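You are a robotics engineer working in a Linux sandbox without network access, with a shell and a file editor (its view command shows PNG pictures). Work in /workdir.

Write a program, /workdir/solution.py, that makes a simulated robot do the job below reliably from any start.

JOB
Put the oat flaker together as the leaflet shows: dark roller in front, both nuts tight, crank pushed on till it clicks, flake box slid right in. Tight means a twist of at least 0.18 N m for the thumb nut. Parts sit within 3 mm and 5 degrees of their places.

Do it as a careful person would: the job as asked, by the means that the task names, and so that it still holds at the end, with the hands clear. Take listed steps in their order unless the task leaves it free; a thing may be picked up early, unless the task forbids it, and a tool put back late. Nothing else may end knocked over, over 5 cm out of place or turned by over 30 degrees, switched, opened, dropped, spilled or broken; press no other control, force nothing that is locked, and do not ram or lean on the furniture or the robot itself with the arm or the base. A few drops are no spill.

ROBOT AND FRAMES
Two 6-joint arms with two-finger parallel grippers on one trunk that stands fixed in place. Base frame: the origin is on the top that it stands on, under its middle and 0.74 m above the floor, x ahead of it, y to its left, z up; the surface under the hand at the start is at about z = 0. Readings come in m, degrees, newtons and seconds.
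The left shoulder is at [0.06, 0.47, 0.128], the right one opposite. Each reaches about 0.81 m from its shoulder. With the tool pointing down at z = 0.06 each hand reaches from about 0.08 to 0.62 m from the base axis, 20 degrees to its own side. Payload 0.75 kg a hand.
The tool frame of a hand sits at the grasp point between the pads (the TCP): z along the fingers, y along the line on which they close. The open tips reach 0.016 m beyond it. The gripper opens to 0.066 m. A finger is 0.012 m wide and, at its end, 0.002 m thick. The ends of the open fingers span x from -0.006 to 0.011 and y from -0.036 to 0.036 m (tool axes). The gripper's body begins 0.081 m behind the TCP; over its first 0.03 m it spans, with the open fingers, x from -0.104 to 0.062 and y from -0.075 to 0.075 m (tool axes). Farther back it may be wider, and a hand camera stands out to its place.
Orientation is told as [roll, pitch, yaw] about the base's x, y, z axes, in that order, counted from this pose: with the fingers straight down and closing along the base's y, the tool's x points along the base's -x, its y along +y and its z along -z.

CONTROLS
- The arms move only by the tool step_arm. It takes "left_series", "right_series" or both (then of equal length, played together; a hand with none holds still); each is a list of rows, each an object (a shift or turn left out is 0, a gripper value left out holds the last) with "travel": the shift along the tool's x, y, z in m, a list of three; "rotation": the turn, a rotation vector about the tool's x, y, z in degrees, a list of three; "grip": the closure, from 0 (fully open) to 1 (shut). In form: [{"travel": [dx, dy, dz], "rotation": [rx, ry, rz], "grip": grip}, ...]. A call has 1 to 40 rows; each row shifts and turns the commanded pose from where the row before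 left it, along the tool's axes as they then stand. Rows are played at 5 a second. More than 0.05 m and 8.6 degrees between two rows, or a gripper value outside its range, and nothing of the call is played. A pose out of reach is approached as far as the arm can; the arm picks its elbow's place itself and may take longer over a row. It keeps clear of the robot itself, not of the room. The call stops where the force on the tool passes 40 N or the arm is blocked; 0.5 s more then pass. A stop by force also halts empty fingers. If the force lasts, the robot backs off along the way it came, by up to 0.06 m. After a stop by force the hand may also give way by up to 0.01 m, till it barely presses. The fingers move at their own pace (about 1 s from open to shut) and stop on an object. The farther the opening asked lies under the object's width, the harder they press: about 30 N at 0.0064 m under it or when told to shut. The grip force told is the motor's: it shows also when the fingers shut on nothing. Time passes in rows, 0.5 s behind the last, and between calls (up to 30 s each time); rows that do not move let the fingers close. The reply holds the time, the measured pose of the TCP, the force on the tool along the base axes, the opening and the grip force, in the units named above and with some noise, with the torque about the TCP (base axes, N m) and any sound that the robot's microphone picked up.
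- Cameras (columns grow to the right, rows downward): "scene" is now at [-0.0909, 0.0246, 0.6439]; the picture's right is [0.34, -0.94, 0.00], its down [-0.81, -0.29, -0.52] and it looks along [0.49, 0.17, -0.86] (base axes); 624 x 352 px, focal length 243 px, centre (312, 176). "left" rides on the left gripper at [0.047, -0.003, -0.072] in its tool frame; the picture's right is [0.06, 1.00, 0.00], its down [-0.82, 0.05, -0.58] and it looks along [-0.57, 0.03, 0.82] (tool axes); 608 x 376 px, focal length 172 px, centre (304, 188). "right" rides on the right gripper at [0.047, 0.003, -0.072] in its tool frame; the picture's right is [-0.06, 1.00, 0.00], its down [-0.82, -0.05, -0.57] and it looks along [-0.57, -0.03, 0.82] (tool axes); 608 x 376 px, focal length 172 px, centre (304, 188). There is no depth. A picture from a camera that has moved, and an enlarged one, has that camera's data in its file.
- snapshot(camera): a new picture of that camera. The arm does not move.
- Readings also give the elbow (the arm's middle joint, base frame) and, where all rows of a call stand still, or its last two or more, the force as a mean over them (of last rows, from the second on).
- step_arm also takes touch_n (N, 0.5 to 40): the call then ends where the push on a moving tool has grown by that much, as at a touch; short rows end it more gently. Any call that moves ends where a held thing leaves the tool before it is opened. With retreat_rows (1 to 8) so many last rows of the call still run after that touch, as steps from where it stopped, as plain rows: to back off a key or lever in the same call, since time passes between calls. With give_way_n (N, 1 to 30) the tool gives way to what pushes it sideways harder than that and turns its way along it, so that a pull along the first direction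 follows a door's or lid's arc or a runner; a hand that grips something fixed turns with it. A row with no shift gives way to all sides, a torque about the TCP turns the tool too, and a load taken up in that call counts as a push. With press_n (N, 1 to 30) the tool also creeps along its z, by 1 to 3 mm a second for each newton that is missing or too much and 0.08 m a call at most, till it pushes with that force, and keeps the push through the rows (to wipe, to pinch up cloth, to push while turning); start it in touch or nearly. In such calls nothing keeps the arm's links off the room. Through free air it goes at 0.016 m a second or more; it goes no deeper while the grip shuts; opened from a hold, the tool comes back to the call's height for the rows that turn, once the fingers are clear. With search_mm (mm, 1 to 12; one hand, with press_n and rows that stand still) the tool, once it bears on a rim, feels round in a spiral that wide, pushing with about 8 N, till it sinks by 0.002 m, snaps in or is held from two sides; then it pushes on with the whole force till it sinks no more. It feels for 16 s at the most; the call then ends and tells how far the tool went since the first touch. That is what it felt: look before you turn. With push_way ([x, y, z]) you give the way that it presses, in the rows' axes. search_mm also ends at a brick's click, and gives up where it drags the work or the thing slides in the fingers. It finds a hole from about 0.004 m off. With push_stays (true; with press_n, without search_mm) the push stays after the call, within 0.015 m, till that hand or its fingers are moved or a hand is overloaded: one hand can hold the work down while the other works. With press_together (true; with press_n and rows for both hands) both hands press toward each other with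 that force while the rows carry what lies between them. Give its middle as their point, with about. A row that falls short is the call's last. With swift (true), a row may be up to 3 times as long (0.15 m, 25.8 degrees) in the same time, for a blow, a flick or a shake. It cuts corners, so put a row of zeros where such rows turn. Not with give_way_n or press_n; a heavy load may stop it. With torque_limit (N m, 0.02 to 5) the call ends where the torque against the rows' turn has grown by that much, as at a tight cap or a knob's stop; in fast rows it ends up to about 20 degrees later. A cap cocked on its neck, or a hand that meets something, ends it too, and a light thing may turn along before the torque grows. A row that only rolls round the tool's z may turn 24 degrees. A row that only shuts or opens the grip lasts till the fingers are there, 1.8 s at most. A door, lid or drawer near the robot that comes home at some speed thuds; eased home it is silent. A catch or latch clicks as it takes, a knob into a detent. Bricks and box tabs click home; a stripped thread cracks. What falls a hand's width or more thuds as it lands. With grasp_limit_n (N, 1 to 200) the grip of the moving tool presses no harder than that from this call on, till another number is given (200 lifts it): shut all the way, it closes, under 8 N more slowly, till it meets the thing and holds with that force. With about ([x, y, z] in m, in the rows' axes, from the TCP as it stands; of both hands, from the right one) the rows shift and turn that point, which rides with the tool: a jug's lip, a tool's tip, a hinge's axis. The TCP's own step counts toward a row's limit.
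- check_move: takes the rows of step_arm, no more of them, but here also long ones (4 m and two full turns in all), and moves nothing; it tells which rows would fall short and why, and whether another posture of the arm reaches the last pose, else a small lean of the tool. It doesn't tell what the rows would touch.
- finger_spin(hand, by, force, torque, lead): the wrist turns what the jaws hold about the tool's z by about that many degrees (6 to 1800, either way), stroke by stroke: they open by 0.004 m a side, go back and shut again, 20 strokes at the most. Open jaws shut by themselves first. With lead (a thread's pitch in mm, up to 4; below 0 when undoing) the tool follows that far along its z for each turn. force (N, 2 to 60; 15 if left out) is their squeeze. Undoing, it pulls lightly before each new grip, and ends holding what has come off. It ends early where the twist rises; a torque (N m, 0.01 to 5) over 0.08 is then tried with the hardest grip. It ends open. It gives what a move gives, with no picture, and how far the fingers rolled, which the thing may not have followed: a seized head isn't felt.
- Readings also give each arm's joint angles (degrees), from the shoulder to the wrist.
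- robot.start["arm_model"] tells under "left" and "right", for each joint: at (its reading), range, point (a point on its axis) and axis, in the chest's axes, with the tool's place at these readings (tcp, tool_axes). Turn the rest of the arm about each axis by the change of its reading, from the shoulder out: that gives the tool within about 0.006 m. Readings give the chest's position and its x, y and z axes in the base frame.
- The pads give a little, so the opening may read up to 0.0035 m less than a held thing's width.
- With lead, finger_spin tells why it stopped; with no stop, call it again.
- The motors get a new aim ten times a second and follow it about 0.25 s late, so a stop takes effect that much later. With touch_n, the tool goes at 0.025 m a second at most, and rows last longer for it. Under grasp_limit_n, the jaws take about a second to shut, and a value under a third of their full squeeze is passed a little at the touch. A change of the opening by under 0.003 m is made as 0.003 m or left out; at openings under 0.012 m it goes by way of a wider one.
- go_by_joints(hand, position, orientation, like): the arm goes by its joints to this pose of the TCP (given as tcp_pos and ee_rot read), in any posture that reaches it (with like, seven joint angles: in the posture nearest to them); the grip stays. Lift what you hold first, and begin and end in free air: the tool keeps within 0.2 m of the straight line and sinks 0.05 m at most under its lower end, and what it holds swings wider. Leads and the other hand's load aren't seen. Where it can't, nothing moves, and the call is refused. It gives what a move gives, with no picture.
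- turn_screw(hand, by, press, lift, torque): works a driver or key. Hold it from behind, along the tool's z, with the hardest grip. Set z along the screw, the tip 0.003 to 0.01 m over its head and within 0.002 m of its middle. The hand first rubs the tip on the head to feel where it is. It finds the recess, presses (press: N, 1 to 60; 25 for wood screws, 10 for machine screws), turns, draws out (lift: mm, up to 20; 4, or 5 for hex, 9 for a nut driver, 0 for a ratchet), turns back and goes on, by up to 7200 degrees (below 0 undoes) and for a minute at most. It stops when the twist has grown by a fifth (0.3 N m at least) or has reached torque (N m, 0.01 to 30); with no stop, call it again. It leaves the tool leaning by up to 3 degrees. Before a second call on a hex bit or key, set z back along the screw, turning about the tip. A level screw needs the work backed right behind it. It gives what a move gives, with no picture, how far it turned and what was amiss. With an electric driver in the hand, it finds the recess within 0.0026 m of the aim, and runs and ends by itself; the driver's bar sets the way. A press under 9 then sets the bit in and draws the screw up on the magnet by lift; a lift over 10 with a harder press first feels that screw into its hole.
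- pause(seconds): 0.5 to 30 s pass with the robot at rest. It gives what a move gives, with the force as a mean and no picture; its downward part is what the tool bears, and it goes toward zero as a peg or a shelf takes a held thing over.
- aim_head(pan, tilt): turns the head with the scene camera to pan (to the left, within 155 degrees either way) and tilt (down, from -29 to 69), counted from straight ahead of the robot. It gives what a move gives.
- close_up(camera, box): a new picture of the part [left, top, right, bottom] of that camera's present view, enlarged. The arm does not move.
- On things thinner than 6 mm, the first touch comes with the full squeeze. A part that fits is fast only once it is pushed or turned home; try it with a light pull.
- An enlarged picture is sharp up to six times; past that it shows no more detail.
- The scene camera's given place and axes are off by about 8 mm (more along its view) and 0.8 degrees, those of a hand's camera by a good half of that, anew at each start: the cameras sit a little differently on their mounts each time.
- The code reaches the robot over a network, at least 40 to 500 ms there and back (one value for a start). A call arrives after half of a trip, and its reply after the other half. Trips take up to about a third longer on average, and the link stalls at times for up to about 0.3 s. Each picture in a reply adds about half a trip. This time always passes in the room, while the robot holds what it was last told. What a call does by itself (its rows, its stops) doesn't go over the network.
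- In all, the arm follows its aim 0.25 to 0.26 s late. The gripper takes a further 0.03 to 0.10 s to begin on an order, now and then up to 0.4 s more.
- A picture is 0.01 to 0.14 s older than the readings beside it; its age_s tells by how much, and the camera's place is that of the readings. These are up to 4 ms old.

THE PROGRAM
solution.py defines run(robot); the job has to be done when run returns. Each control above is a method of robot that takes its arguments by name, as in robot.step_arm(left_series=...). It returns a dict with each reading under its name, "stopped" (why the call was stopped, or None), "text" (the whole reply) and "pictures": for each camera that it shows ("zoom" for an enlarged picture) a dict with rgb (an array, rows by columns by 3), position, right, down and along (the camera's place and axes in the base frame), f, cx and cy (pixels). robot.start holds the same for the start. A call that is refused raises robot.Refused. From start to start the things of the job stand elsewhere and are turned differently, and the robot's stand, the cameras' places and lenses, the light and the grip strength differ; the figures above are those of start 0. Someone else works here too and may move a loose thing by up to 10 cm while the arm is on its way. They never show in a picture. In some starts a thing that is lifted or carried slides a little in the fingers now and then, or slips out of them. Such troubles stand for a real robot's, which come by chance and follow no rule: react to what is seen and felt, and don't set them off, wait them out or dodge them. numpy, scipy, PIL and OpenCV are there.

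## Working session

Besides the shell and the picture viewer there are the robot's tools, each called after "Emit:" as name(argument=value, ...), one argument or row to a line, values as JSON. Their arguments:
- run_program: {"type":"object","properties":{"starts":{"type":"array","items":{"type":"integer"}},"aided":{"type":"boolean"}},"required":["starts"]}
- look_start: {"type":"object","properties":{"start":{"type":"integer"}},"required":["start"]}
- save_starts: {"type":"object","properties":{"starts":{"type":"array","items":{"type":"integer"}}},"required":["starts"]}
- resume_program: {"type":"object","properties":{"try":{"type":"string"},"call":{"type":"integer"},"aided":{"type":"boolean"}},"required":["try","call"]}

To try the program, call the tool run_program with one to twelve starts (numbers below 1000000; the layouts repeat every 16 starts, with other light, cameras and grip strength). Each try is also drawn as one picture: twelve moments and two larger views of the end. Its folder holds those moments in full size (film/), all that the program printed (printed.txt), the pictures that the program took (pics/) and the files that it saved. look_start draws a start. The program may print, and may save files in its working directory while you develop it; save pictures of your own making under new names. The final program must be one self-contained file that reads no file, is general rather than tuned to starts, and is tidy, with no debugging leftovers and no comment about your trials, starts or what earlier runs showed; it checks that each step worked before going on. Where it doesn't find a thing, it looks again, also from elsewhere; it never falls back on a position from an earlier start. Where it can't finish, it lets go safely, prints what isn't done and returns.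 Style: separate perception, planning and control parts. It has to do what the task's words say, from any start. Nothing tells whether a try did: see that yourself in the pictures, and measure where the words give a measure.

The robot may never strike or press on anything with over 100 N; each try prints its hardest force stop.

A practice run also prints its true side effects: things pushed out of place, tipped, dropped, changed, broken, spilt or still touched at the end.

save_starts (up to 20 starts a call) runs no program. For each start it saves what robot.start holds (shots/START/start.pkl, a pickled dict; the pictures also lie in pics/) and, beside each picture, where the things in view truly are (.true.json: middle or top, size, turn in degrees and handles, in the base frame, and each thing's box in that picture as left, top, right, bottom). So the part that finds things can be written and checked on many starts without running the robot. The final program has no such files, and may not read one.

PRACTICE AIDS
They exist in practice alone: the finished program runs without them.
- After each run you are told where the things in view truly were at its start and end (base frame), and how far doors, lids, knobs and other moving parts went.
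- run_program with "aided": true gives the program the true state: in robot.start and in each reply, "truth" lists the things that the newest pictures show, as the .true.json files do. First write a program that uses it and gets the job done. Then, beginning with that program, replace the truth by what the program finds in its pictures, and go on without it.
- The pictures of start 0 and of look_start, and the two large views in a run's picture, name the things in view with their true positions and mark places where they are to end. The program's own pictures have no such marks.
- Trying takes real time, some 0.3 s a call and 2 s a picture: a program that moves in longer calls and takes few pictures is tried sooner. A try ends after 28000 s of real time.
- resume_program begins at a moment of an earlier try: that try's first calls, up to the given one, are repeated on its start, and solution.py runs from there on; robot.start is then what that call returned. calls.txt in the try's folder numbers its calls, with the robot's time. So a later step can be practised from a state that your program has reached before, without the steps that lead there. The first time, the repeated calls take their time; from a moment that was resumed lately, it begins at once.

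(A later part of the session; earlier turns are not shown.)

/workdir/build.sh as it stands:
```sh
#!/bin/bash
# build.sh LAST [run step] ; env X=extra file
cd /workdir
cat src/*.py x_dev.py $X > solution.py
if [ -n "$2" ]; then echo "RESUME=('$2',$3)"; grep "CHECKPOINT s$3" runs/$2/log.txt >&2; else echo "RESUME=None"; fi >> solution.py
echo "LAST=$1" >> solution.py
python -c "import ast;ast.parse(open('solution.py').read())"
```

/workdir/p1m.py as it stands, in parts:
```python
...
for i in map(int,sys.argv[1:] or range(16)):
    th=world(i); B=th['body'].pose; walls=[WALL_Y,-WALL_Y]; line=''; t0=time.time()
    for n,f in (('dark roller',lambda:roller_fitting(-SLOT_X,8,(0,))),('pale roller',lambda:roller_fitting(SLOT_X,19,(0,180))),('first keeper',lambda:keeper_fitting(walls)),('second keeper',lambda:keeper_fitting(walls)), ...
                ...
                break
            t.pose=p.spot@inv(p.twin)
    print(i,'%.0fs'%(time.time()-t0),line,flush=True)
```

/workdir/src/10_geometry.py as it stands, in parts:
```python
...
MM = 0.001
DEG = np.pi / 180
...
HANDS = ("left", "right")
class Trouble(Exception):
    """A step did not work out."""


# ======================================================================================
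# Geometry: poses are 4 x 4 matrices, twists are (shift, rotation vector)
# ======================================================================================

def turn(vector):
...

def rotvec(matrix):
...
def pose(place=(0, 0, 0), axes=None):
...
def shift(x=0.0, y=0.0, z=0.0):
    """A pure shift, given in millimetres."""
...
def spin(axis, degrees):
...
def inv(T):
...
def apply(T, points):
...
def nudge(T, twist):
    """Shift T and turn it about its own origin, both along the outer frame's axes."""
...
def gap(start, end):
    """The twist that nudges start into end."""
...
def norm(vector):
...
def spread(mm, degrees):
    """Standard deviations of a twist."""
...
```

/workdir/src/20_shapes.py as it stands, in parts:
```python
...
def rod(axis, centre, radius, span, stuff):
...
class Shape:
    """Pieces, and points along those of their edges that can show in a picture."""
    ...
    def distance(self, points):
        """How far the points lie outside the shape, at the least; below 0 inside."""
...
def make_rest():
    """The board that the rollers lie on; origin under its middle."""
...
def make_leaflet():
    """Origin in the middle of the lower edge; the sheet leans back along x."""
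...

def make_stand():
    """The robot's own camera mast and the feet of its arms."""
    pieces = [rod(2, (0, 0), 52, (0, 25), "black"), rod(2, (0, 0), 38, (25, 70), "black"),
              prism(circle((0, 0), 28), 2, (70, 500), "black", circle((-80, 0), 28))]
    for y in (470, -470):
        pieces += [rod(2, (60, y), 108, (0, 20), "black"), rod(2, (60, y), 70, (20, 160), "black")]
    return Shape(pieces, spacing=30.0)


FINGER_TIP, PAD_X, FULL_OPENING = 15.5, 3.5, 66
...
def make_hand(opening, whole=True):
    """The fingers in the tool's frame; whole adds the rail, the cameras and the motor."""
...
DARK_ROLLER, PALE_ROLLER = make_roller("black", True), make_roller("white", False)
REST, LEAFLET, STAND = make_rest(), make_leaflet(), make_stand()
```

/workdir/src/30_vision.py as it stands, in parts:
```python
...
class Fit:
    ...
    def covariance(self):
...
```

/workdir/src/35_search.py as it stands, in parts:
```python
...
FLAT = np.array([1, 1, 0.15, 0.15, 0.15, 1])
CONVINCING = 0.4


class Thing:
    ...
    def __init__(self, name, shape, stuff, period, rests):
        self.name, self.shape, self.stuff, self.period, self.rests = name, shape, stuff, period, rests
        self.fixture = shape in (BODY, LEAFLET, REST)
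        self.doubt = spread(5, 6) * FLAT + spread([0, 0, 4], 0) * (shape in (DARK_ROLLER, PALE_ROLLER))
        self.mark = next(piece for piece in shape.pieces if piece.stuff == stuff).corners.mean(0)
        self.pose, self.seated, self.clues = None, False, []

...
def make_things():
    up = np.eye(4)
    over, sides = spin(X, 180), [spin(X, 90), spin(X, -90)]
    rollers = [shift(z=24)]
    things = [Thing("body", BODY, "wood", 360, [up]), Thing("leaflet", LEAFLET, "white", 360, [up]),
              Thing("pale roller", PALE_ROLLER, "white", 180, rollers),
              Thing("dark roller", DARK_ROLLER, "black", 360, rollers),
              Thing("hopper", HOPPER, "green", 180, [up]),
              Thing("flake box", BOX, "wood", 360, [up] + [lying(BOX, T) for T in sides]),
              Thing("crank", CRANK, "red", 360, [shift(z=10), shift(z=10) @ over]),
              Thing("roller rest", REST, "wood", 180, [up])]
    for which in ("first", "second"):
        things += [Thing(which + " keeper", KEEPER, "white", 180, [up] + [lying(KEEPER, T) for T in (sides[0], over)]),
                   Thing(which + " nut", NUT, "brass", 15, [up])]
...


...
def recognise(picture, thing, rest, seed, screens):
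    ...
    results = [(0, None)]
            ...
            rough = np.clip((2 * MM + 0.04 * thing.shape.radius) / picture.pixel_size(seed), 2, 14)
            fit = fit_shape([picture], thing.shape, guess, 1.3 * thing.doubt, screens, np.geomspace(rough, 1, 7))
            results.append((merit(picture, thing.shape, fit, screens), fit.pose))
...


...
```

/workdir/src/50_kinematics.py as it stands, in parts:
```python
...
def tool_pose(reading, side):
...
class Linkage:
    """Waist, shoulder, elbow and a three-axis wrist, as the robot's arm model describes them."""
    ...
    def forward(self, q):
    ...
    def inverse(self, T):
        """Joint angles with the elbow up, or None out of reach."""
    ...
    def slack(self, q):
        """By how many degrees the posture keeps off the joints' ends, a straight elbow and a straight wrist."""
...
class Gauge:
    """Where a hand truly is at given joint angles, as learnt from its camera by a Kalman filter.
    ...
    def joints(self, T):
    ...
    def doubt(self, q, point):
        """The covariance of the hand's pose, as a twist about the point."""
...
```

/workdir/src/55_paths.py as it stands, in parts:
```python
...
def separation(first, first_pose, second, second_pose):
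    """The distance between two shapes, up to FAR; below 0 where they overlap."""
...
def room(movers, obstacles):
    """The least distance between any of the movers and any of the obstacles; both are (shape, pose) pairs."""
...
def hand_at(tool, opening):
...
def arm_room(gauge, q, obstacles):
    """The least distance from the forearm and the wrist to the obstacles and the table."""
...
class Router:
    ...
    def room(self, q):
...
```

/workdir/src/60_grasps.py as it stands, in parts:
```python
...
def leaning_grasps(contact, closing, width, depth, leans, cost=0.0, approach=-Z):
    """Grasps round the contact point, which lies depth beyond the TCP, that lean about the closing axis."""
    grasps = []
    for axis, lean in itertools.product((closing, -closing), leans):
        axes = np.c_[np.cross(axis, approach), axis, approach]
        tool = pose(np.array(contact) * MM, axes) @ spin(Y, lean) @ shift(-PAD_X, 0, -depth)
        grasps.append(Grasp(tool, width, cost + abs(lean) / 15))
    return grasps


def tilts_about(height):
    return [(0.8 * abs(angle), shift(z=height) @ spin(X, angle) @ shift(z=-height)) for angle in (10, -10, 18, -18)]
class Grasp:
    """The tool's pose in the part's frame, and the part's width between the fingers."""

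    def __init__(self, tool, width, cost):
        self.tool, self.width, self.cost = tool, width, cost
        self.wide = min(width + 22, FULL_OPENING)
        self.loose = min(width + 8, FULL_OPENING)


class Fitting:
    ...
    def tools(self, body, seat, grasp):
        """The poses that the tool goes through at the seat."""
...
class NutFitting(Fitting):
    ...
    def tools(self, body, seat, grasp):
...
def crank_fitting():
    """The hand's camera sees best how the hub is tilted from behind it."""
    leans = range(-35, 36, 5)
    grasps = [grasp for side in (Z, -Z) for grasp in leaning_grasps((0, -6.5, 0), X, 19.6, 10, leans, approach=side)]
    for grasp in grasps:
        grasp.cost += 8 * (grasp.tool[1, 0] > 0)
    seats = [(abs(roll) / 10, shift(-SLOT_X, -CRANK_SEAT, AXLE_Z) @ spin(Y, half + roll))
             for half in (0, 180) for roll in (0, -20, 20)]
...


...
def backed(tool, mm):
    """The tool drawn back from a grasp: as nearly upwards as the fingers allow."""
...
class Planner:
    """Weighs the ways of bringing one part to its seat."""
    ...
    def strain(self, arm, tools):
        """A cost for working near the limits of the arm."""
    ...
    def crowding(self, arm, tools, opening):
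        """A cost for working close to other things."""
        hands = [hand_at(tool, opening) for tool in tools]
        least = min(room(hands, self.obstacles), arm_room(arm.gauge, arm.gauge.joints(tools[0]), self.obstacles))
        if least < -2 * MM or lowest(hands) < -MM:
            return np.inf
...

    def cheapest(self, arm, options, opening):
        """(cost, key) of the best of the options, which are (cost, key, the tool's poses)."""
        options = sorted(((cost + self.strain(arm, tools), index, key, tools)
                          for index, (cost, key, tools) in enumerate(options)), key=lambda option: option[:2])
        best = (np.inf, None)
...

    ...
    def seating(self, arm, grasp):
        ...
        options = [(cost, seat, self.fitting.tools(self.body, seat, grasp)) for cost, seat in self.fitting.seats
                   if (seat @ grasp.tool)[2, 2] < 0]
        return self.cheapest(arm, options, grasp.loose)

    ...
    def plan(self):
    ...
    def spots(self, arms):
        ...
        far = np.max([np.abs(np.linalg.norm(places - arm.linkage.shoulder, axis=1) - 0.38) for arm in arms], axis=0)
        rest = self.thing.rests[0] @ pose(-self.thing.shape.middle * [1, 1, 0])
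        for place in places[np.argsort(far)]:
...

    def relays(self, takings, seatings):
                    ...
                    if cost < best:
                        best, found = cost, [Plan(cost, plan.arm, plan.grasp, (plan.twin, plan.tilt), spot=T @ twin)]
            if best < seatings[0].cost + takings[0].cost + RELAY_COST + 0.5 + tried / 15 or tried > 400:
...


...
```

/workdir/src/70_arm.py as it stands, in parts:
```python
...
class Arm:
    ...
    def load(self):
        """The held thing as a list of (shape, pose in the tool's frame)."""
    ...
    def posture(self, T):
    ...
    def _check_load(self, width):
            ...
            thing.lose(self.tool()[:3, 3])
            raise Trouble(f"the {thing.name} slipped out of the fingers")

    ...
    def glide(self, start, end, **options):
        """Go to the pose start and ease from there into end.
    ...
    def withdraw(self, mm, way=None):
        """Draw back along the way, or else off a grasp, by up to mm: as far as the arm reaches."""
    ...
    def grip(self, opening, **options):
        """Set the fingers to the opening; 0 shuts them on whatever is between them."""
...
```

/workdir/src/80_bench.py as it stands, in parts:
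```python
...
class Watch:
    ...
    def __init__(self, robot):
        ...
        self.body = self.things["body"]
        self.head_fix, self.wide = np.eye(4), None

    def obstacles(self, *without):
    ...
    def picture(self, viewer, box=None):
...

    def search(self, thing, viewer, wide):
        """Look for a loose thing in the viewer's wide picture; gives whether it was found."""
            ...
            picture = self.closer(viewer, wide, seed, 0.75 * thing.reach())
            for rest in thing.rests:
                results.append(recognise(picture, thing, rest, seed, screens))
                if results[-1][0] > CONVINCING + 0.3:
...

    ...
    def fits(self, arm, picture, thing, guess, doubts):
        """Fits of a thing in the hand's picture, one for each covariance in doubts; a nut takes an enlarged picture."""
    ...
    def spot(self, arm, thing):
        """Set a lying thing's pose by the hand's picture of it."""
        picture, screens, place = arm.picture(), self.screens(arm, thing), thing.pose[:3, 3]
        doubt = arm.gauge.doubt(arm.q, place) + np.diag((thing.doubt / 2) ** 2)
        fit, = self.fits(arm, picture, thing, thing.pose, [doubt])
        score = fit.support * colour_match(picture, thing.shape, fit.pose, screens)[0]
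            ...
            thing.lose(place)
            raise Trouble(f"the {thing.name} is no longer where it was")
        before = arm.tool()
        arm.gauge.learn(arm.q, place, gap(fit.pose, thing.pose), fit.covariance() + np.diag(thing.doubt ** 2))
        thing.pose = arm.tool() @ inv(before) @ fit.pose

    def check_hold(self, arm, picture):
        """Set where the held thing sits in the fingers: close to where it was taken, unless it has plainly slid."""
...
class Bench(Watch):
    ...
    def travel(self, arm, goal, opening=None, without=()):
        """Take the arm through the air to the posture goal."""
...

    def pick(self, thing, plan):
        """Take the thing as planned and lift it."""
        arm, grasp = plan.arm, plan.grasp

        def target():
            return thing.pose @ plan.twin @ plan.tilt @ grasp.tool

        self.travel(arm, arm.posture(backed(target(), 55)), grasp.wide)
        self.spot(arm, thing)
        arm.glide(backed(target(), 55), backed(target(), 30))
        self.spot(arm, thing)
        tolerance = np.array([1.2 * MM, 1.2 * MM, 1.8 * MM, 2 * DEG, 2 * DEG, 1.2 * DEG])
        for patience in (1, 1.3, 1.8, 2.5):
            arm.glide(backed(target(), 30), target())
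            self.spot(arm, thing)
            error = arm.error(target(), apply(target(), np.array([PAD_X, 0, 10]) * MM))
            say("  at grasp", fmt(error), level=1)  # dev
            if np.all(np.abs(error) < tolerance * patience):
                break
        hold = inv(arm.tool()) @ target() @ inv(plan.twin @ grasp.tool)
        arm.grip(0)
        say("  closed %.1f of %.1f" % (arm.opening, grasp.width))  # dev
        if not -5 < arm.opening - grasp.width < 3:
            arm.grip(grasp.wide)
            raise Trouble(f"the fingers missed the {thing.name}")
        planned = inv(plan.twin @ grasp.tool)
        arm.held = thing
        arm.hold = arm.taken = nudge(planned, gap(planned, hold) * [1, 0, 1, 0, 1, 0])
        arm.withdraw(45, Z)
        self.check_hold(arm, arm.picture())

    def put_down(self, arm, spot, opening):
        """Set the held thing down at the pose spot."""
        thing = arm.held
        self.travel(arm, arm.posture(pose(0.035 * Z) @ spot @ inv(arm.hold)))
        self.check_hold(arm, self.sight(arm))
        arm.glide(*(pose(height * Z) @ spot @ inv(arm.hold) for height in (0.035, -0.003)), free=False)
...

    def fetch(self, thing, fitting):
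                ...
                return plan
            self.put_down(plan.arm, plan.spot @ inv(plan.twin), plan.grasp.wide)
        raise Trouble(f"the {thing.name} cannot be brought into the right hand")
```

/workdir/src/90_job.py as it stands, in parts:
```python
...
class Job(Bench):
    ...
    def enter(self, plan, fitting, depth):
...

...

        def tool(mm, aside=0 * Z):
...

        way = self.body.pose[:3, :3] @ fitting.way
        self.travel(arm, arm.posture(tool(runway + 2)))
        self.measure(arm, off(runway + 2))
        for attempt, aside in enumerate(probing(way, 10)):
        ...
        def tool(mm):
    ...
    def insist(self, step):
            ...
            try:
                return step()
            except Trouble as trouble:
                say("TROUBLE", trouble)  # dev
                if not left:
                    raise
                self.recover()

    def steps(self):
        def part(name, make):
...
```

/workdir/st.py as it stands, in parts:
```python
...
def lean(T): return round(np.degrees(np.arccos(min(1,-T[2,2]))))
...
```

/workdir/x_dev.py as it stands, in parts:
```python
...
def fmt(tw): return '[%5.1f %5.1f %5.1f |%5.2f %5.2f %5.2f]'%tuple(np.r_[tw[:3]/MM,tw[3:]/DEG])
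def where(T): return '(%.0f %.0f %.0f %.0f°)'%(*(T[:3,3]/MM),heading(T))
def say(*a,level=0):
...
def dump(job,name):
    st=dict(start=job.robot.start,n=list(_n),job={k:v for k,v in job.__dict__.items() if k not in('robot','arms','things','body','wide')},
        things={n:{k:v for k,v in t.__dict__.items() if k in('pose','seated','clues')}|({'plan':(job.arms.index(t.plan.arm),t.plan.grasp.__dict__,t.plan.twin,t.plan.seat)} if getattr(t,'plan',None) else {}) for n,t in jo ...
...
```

```bash
cd /workdir && cat > x_cm.py <<'EOF'
def run(robot):
    import pickle
    st=pickle.load(open('/workdir/runs/042_start21/s0.state','rb'))['start']
    rng=np.random.default_rng(1); out=[]
    for side in HANDS:
        L=Linkage(st,side); T0=tool_pose(robot.start,side); n=0
        while n<220:
            az=rng.uniform(-100,100); z=rng.choice([rng.uniform(.01,.05),rng.uniform(.03,.3)])
            R=spin(Z,rng.uniform(0,360))@spin(Y,rng.uniform(0,55))@spin(Z,rng.uniform(0,360))@spin(X,180)
            Ts=[pose(turn(Z*az*DEG)@[r,0,z])@R for r in np.linspace(.27,.036,40)]
            qs=[L.inverse(T) for T in Ts]
            if any(q is None or L.slack(q)<1 for q in qs): continue
            rows=[];last=T0
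            for T in Ts:
                s=inv(last)@T; last=T; rows.append({'travel':s[:3,3].tolist(),'rotation':(rotvec(s)/DEG).tolist()})
            try: r=robot.check_move(**{side+'_series':rows})
            except robot.Refused as e: print(e); n+=1; continue
            out.append((side,Ts,qs,r['text'])); n+=1
    pickle.dump(out,open('cm.pkl','wb'))
EOF
X=x_cm.py ./build.sh 0; head -4 runs/042_start21/calls.txt | cut -c1-100
```

```text
1 3.0 s step_arm
2 6.5 s step_arm
3 7.9 s aim_head
4 8.0 s snapshot
```

Emit:
resume_program(
  try="042_start21",
  call=2,
)

```text
start 21: the program ran to its end; ended at 68 s after 440 calls; force stops 0; side effects: none; picture: runs/043_start21/film.png
truly, at the start (base frame, m): dark drive roller middle [0.121, 0.246, 0.026], turned -180.0 degrees; pale roller middle [0.197, 0.255, 0.026], turned -180.0 degrees; bearing keeper middle [0.488, 0.135, 0.024], turned -11.0 degrees; bearing keeper middle [0.378, 0.361, 0.024], turned 119.0 degrees; hopper middle [0.526, -0.071, 0.028], turned -28.0 degrees; flake box middle [0.318, 0.47, 0.022], turned 73.0 degrees; thumb nut middle [0.201, -0.105, 0.007], turned 31.0 degrees; thumb nut middle [0.361, -0.091, 0.007], turned -132.0 degrees; crank middle [0.117, 0.025, 0.01], turned 23.0 degrees; roller rest middle [0.158, 0.255, 0.006], turned -90.0 degrees; leaflet middle [0.649, 0.36, 0.133], turned -90.0 degrees
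truly, at the end (base frame, m): dark drive roller middle [0.121, 0.246, 0.026], turned -180.0 degrees; pale roller middle [0.197, 0.255, 0.026], turned -180.0 degrees; bearing keeper middle [0.488, 0.135, 0.024], turned -11.0 degrees; bearing keeper middle [0.378, 0.361, 0.024], turned 119.0 degrees; hopper middle [0.526, -0.071, 0.028], turned -28.0 degrees; flake box middle [0.318, 0.47, 0.022], turned 73.0 degrees; thumb nut middle [0.201, -0.105, 0.007], turned 31.0 degrees; thumb nut middle [0.361, -0.091, 0.007], turned -132.0 degrees; crank middle [0.117, 0.025, 0.01], turned 23.0 degrees; roller rest middle [0.158, 0.255, 0.006], turned -90.0 degrees; lid middle [0.67, -0.43, 0.167], turned -90.0 degrees; leaflet middle [0.649, 0.36, 0.133], turned -90.0 degrees
```

```bash
cd /workdir && python - <<'EOF'
import pickle,glob
o=pickle.load(open(glob.glob('runs/043*/cm.pkl')[0],'rb')); print(len(o))
for x in o[:3]+o[300:302]: print(x[0],x[3][:420].replace('\n',' // '),'\n')
EOF
```

```text
440
left left hand would fall short: row 32, 33, 34, 35, 36, 37, 38, 39, 40 (row 32: the arm would meet the robot's body; short by 0.004 m and 0.0 degrees; no clear posture reaches the last pose from here) 

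left left hand would fall short: row 39, 40 (row 39: the arm would meet the robot's body; short by 0.003 m and 0.0 degrees; no clear posture reaches the last pose from here; it does with the tool turned by [-13.0, 7.0, -3.0] degrees about the base axes) 

left left hand would fall short: row 35, 36, 37, 38, 39, 40 (row 35: the arm would meet the robot's body; short by 0.005 m and 0.0 degrees; no clear posture reaches the last pose from here) 

right right hand would fall short: row 19, 20, 21, 22, 23, 24, 25, 26, 27, 28, 29, 30, 31, 32, 33, 34, 35, 36, 37, 38, 39, 40 (row 19: the arm would meet the robot's body; short by 0.004 m and 0.0 degrees; no clear posture reaches the last pose from here) 

right every row is in reach 
```

```bash
cd /workdir && cat > q4.py <<'EOF'
from st import *
import re
o=pickle.load(open(glob.glob('runs/043*/cm.pkl')[0],'rb'))
st=pickle.load(open('runs/042_start21/s0.state','rb'))['start']
G={h:Gauge(Linkage(st,h)) for h in HANDS}
D=[];F=[]
for side,Ts,qs,text in o:
    m=re.search(r"\(row (\d+): the arm would meet the robot's body; short by ([\d.]+) m",text)
    if not m:
        if 'every' in text: F.append((side,Ts[-1],qs[-1]))
        continue
    k=int(m[1])-1
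    if k<1 or float(m[2])>0.008: continue
    T=nudge(Ts[k],gap(Ts[k],Ts[k-1])*min(1,float(m[2])/.006)); D.append((side,T,G[side].linkage.inverse(T)))
print(len(D),len(F))
pickle.dump((D,F),open('tmp/cm.pkl','wb'))
parts=[Shape([p],spacing=8) for p in STAND.pieces[:3]]
hand=make_hand(66); hp=[Shape([p],spacing=5) for p in hand.pieces]
rows=[]
for side,T,q in D:
    M=np.array([[separation(h,T,p,np.eye(4)) for p in parts] for h in hp])/MM
    a=arm_room(G[side],q,[(STAND,np.eye(4))])/MM
    i=np.unravel_index(M.argmin(),M.shape); rows.append((min(M.min(),a),i[0] if M.min()<a else 9,i[1] if M.min()<a else 2))
rows=np.array(rows)
for h in sorted(set(rows[:,1])):
    for p in range(3):
        v=rows[(rows[:,1]==h)&(rows[:,2]==p),0]
        if len(v): print('hand piece',int(h),'stand piece',p,len(v),np.percentile(v,[0,10,50,90,100]).round())
EOF
python q4.py
```

```text
339 59
hand piece 0 stand piece 0 17 [-10.  -2.   0.   7.  10.]
hand piece 0 stand piece 1 9 [-7. -2.  3.  9. 10.]
hand piece 0 stand piece 2 4 [-13. -11.  -5.   2.   4.]
hand piece 1 stand piece 0 1 [-1. -1. -1. -1. -1.]
hand piece 1 stand piece 1 7 [-1.  0.  4.  6.  6.]
hand piece 1 stand piece 2 10 [-25. -21.  -6.   4.   5.]
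hand piece 2 stand piece 0 15 [-9. -2.  2.  8. 10.]
hand piece 2 stand piece 1 20 [-5. -1.  6. 12. 13.]
hand piece 2 stand piece 2 3 [-6. -6. -5.  2.  4.]
hand piece 3 stand piece 1 11 [-2.  0.  3.  7.  9.]
hand piece 3 stand piece 2 6 [-20. -20.  -9.   1.   6.]
hand piece 4 stand piece 0 1 [7. 7. 7. 7. 7.]
hand piece 4 stand piece 1 7 [-7. -5.  2.  7.  8.]
hand piece 4 stand piece 2 70 [-26. -21.  -6.   3.   8.]
hand piece 5 stand piece 1 7 [-7. -6. -2.  2.  2.]
hand piece 5 stand piece 2 28 [-26. -17.  -9.  -1.   4.]
hand piece 6 stand piece 0 1 [4. 4. 4. 4. 4.]
hand piece 6 stand piece 1 7 [-10.  -9.  -2.   1.   2.]
hand piece 6 stand piece 2 63 [-25. -19. -13.  -1.   5.]
hand piece 7 stand piece 2 20 [-24. -18. -10.   2.   3.]
hand piece 9 stand piece 2 32 [-50. -36. -22.  -7.  -2.]
```

```bash
cd /workdir && python - <<'EOF'
p='src/10_geometry.py'; s=open(p).read()
s=s.replace('''    """A step did not work out."""
''','''    """A step did not work out."""


class Mishap(Trouble):
    """A thing has moved or slipped, through no fault of the plan."""
''')
open(p,'w').write(s)

p='src/20_shapes.py'; s=open(p).read()
s=s.replace('''def make_stand():
    """The robot's own camera mast and the feet of its arms."""
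    pieces = [rod(2, (0, 0), 52, (0, 25), "black"), rod(2, (0, 0), 38, (25, 70), "black"),''','''def make_stand(grow=0):
    """The robot's own camera mast, with its foot grown by so much, and the feet of its arms."""
    pieces = [rod(2, (0, 0), 52 + grow, (0, 25 + grow), "black"), rod(2, (0, 0), 38 + grow, (25, 70 + grow), "black"),''')
s=s.replace("REST, LEAFLET, STAND = make_rest(), make_leaflet(), make_stand()","REST, LEAFLET, STAND, KEEP_OUT = make_rest(), make_leaflet(), make_stand(), make_stand(9)")
open(p,'w').write(s)

p='src/35_search.py'; s=open(p).read()
s=s.replace('''        self.doubt = spread(5, 6) * FLAT + spread([0, 0, 4], 0) * (shape in (DARK_ROLLER, PALE_ROLLER))
''','''        self.rolls = shape in (DARK_ROLLER, PALE_ROLLER)
''')
s=s.replace("self.pose, self.seated, self.clues = None, False, []","self.pose, self.seated, self.clues, self.failures = None, False, [], []")
s=s.replace("CONVINCING = 0.4\n","ON_TABLE = spread(5, 6) * FLAT\nCONVINCING = 0.4\n")
s=s.replace("1.3 * thing.doubt","1.3 * ON_TABLE")
s=s.replace("    rollers = [shift(z=24)]\n","    rollers = [shift(z=26), shift(z=18)]\n")
open(p,'w').write(s)

p='src/60_grasps.py'; s=open(p).read()
s=s.replace('''    """The tool's pose in the part's frame, and the part's width between the fingers."""

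    def __init__(self, tool, width, cost):
        self.tool, self.width, self.cost = tool, width, cost
''','''    """The tool's pose in the part's frame, and the part's width between the fingers.

    A grasp that is not final only serves to move the part on the table."""

    def __init__(self, tool, width, cost):
        self.tool, self.width, self.cost, self.final = tool, width, cost, True
''')
s=s.replace('''    leans = range(-35, 36, 5)
    grasps = [grasp for side in (Z, -Z) for grasp in leaning_grasps((0, -6.5, 0), X, 19.6, 10, leans, approach=side)]
    for grasp in grasps:
        grasp.cost += 8 * (grasp.tool[1, 0] > 0)
''','''    grasps = []
    for side in (Z, -Z):
        for grasp in leaning_grasps((0, -6.5, 0), X, 19.6, 10, range(-35, 36, 5), approach=side):
            grasp.cost += 8 * (grasp.tool[1, 0] > 0)
            grasps.append(grasp)
        for grasp in leaning_grasps((62, -44, 0), X, 20.2, 10, range(-30, 31, 15), cost=4, approach=side):
            grasp.final = False
            grasps.append(grasp)
''')
s=s.replace("                   if (seat @ grasp.tool)[2, 2] < 0]","                   if grasp.final and (seat @ grasp.tool)[2, 2] < 0]")
s=s.replace('''        """A cost for working close to other things."""
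        hands = [hand_at(tool, opening) for tool in tools]
        least = min(room(hands, self.obstacles), arm_room(arm.gauge, arm.gauge.joints(tools[0]), self.obstacles))
''','''        """A cost for working close to other things, or to where the robot, by its own readings, lets no hand go."""
        hands, postures = [hand_at(tool, opening) for tool in tools], [arm.gauge.joints(tool) for tool in tools]
        least = min(room(hands, self.obstacles), arm_room(arm.gauge, postures[0], self.obstacles),
                    room([hand_at(arm.linkage.forward(q), opening) for q in postures], [(KEEP_OUT, np.eye(4))]) + 3 * MM)
''')
s=s.replace('''    def cheapest(self, arm, options, opening):
        """(cost, key) of the best of the options, which are (cost, key, the tool's poses)."""
        options = sorted(((cost + self.strain(arm, tools), index, key, tools)
''','''    def misgiving(self, arm, tool):
        """A cost for doing again what has failed with this part."""
        unlike = [norm(gap(tool, other) / spread(40, 15)) for failed, other in self.thing.failures if failed is arm]
        return 5 * np.exp(-np.square(unlike)).sum()

    def cheapest(self, arm, options, opening):
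        """(cost, key) of the best of the options, which are (cost, key, the tool's poses)."""
        options = sorted(((cost + self.strain(arm, tools) + self.misgiving(arm, tools[0]), index, key, tools)
''')
s=s.replace("rest = self.thing.rests[0] @ pose(-self.thing.shape.middle * [1, 1, 0])","rest = self.thing.rests[0] @ pose(-self.thing.shape.middle * [1, 1, 0])")
s=s.replace("(plan.twin, plan.tilt), spot=T @ twin)]","(plan.twin, plan.tilt), spot=T @ twin)]")
open(p,'w').write(s)

p='src/70_arm.py'; s=open(p).read()
s=s.replace('raise Trouble(f"the {thing.name} slipped','raise Mishap(f"the {thing.name} slipped')
open(p,'w').write(s)

p='src/80_bench.py'; s=open(p).read()
s=s.replace('''            for rest in thing.rests:
''','''            for rest in self.rests(thing, seed):
''')
s=s.replace('''    def search(self, thing, viewer, wide):''','''    def rests(self, thing, place):
        """The ways in which the thing may lie at the place; a roller lies higher on its rest than on the table."""
        board = self.things["roller rest"].pose
        if not thing.rolls:
            return thing.rests
        above = board is None or REST.distance(apply(inv(board), [place * [1, 1, 0]]))[0] < 0
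        return thing.rests[:1] if above else thing.rests[1:]

    def search(self, thing, viewer, wide):''')
s=s.replace('''        doubt = arm.gauge.doubt(arm.q, place) + np.diag((thing.doubt / 2) ** 2)
        fit, = self.fits(arm, picture, thing, thing.pose, [doubt])''','''        play = np.diag((ON_TABLE + spread([0, 0, 2], 0) * thing.rolls) ** 2)
        fit, = self.fits(arm, picture, thing, thing.pose, [arm.gauge.doubt(arm.q, place) + play / 4])''')
s=s.replace("fit.covariance() + np.diag(thing.doubt ** 2))","fit.covariance() + play)")
s=s.replace('raise Trouble(f"the {thing.name} is no longer where it was")','raise Mishap(f"the {thing.name} is no longer where it was")')
a=s.index('    def pick(self'); b=s.index('    def put_down(self')
s=s[:a]+'''    def pick(self, thing, plan):
        """Take the thing as planned and lift it."""
        arm, grasp = plan.arm, plan.grasp
        thing.pose = thing.pose @ plan.twin

        def target():
            return thing.pose @ plan.tilt @ grasp.tool

        self.trying = (thing, arm, target())
        self.travel(arm, arm.posture(backed(target(), 55)), grasp.wide)
        self.spot(arm, thing)
        arm.glide(backed(target(), 55), backed(target(), 30))
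        self.spot(arm, thing)
        tolerance = spread([1.2, 1.2, 1.8], [2, 2, 1.2])
        for patience in (1, 1.3, 1.8, 2.5):
            arm.glide(backed(target(), 30), target())
            self.spot(arm, thing)
            error = arm.error(target(), apply(target(), np.array([PAD_X, 0, 10]) * MM))
            say("  at grasp", fmt(error), level=1)  # dev
            if np.all(np.abs(error) < tolerance * patience):
                break
        else:
            raise Trouble(f"the fingers do not get round the {thing.name}")
        planned = inv(grasp.tool)
        hold = inv(arm.tool()) @ target() @ planned
        arm.grip(0)
        say("  closed %.1f of %.1f" % (arm.opening, grasp.width))  # dev
        if not -5 < arm.opening - grasp.width < 3:
            arm.grip(grasp.wide)
            raise Trouble(f"the fingers missed the {thing.name}")
        arm.held = thing
        arm.hold = arm.taken = nudge(planned, gap(planned, hold) * [1, 0, 1, 0, 1, 0])
        arm.withdraw(45, Z)
        self.check_hold(arm, arm.picture())

'''+s[b:]
s=s.replace("plan.spot @ inv(plan.twin), plan.grasp.wide)","plan.spot, plan.grasp.wide)")
s=s.replace('''        thing = arm.held
        self.travel(arm, arm.posture(pose(0.035 * Z)''','''        thing = arm.held
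        self.trying = (thing, arm, spot @ inv(arm.hold))
        self.travel(arm, arm.posture(pose(0.035 * Z)''')
s=s.replace("self.head_fix, self.wide = np.eye(4), None","self.head_fix, self.wide, self.trying = np.eye(4), None, None")
open(p,'w').write(s)

p='src/90_job.py'; s=open(p).read()
s=s.replace('''        way = self.body.pose[:3, :3] @ fitting.way
''','''        way = self.body.pose[:3, :3] @ fitting.way
        self.trying = (arm.held, arm, fitting.tools(self.body.pose, plan.seat, plan.grasp)[0])
''')
s=s.replace('''                if not left:
                    raise
''','''                if not left:
                    raise
                if self.trying and not isinstance(trouble, Mishap):
                    self.trying[0].failures.append(self.trying[1:])
''')
s=s.replace('''            try:
                return step()''','''            try:
                self.trying = None
                return step()''')
open(p,'w').write(s)
s=open('x_dev.py').read()
s=s.replace("('robot','arms','things','body','wide')","('robot','arms','things','body','wide','trying')")
open('x_dev.py','w').write(s)
EOF
grep -n "thing.doubt\|\.doubt\b" src/*.py | grep -v gauge; cat > q2.py <<'EOF'
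from st import *
j=load('042_start21',7); t=j.things['crank']; f=crank_fitting(); print(where(t.pose)); t0=time.time()
p=Planner(j.arms,t,f,j.body.pose,j.obstacles(t)).plan(); print(p.arm.side,p.cost,p.grasp.final,lean(p.grasp.tool),where(p.spot),time.time()-t0)
t.pose=p.spot; p=Planner(j.arms,t,f,j.body.pose,j.obstacles(t)).plan(); print(p.arm.side,p.cost,p.grasp.final,lean(p.grasp.tool),p.spot)
EOF
python q2.py; sed -i "s/t.pose=p.spot@inv(p.twin)/t.pose=p.spot/; s/    th=world(i); B=th\['body'\].pose; walls/    th=world(i); B=th['body'].pose; th['dark roller'].pose[2,3]=th['pale roller'].pose[2,3]=.026; walls/" p1m.py; (python p4.py 3 9 4 11 > tmp/a.txt &) ; python p1m.py 0 3 4 5 6 9 10 12; cat tmp/a.txt
```

```text
(74 47 10 23°)
right 9.118397063923428 False 0 (138 -49 10 150°) 2.4279730319976807
right 3.3005326234161045 True 20 None
0 27s  |dar l6 |par l15 |fik l3 |sek l3 |hoh r6 l1 |fin r6 l2/0 |sen r6 l2/0 |crc r8
3 27s  |dar l11 r5 |par l15 |fik l4 |sek l8 r3 |hoh r0 |fin r2/0 |sen r3/0 |crc r4
4 15s  |dar l15 |par l14 |fik l3 |sek l7 |hoh r2 |fin r3/0 |sen r13/24 |crc r8 r3
5 24s  |dar l6 |par l13 |fik l5 |sek l4 |hoh r7 l2 |fin l5/8 |sen r6 l2/0 |crc l9 r3
6 17s  |dar l9 |par l14 |fik l3 |sek l14 |hoh r6 l1 |fin r6 l2/0 |sen r17 l13/24 |crc r3
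9 27s  |dar l10 r4 |par l16 |fik r11 r3 |sek l4 |hoh r0 |fin r2/0 |sen r3/0 |crc r3
10 15s  |dar l12 r6 |par l18 r12 |fik r5 |sek l7 r3 |hoh r1 |fin r2/0 |sen r13/24 |crc r3
12 21s  |dar l6 |par l13 |fik l3 |sek l9 |hoh r13 l1 |fin r6/12 |sen r12 l8/8 |crc r3
```

```bash
cd /workdir && ls && cat build.sh && wc -l src/*.py x_dev.py && cat tmp/a.txt | tail -30; ps aux | grep python | head
```

```text
an1.py
an2.py
an3.py
ba1.py
build.sh
dev.py
dimfit.py
e1.py
e2.py
e3.py
e4.py
grid.py
k1.py
kp.py
l.sh
ls.sh
m.py
mont.py
p1.py
p1m.py
p2.py
p3.py
p4.py
p5.py
p6.py
pics
q1.py
q2.py
q3.py
q4.py
runs
s1.py
s2.py
s3.py
s4.py
shots
solution.py
src
st.py
start0
sv
sv.py
t1.py
t10.py
t11.py
t12.py
t13.py
t2.py
t3.py
t4.py
t5.py
t6.py
t7.py
t8.py
t9.py
tmp
util.py
x_base.py
x_c1.py
x_c2.py
x_c3.py
x_c4.py
x_c5.py
x_c6.py
x_cm.py
x_dev.py
x_e1.py
x_e2.py
x_i1.py
x_k1.py
x_n1.py
x_n2.py
x_n3.py
x_n4.py
x_n5.py
x_rig.py
x_run.py
#!/bin/bash
# build.sh LAST [run step] ; env X=extra file
cd /workdir
cat src/*.py x_dev.py $X > solution.py
if [ -n "$2" ]; then echo "RESUME=('$2',$3)"; grep "CHECKPOINT s$3" runs/$2/log.txt >&2; else echo "RESUME=None"; fi >> solution.py
echo "LAST=$1" >> solution.py
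python -c "import ast;ast.parse(open('solution.py').read())"
    97 src/10_geometry.py
   249 src/20_shapes.py
   296 src/30_vision.py
   148 src/35_search.py
   121 src/50_kinematics.py
   117 src/55_paths.py
   363 src/60_grasps.py
   183 src/70_arm.py
   334 src/80_bench.py
   326 src/90_job.py
    59 x_dev.py
  2293 total
3 d22 s1 left 4.9 lean 3  clr [10, 10, 8, 7, 11, 16] | l 6.1 18mm lean 0 | l 10.3 27mm lean 20 | l 4.9 18mm lean 35 | r 5.6 8mm lean 45 54s
9 d22 s1 left 5.6 lean 0  clr [8, 8, 7, 6, 9, 14] | l 6.1 18mm lean 0 | l 10.3 27mm lean 20 | l 4.9 18mm lean 35 | r 5.9 8mm lean 40 62s
4 d40 s1 left 2.7 lean 31  clr [38, 29, 26, 21, 16, 7] | l 4.6 37mm lean 40 | l 2.8 16mm lean 50 37s
11 d40 s1 left 5.3 lean 31  clr [38, 29, 26, 21, 17, 8] | l 4.3 37mm lean 40 | l 2.8 16mm lean 50 37s
```

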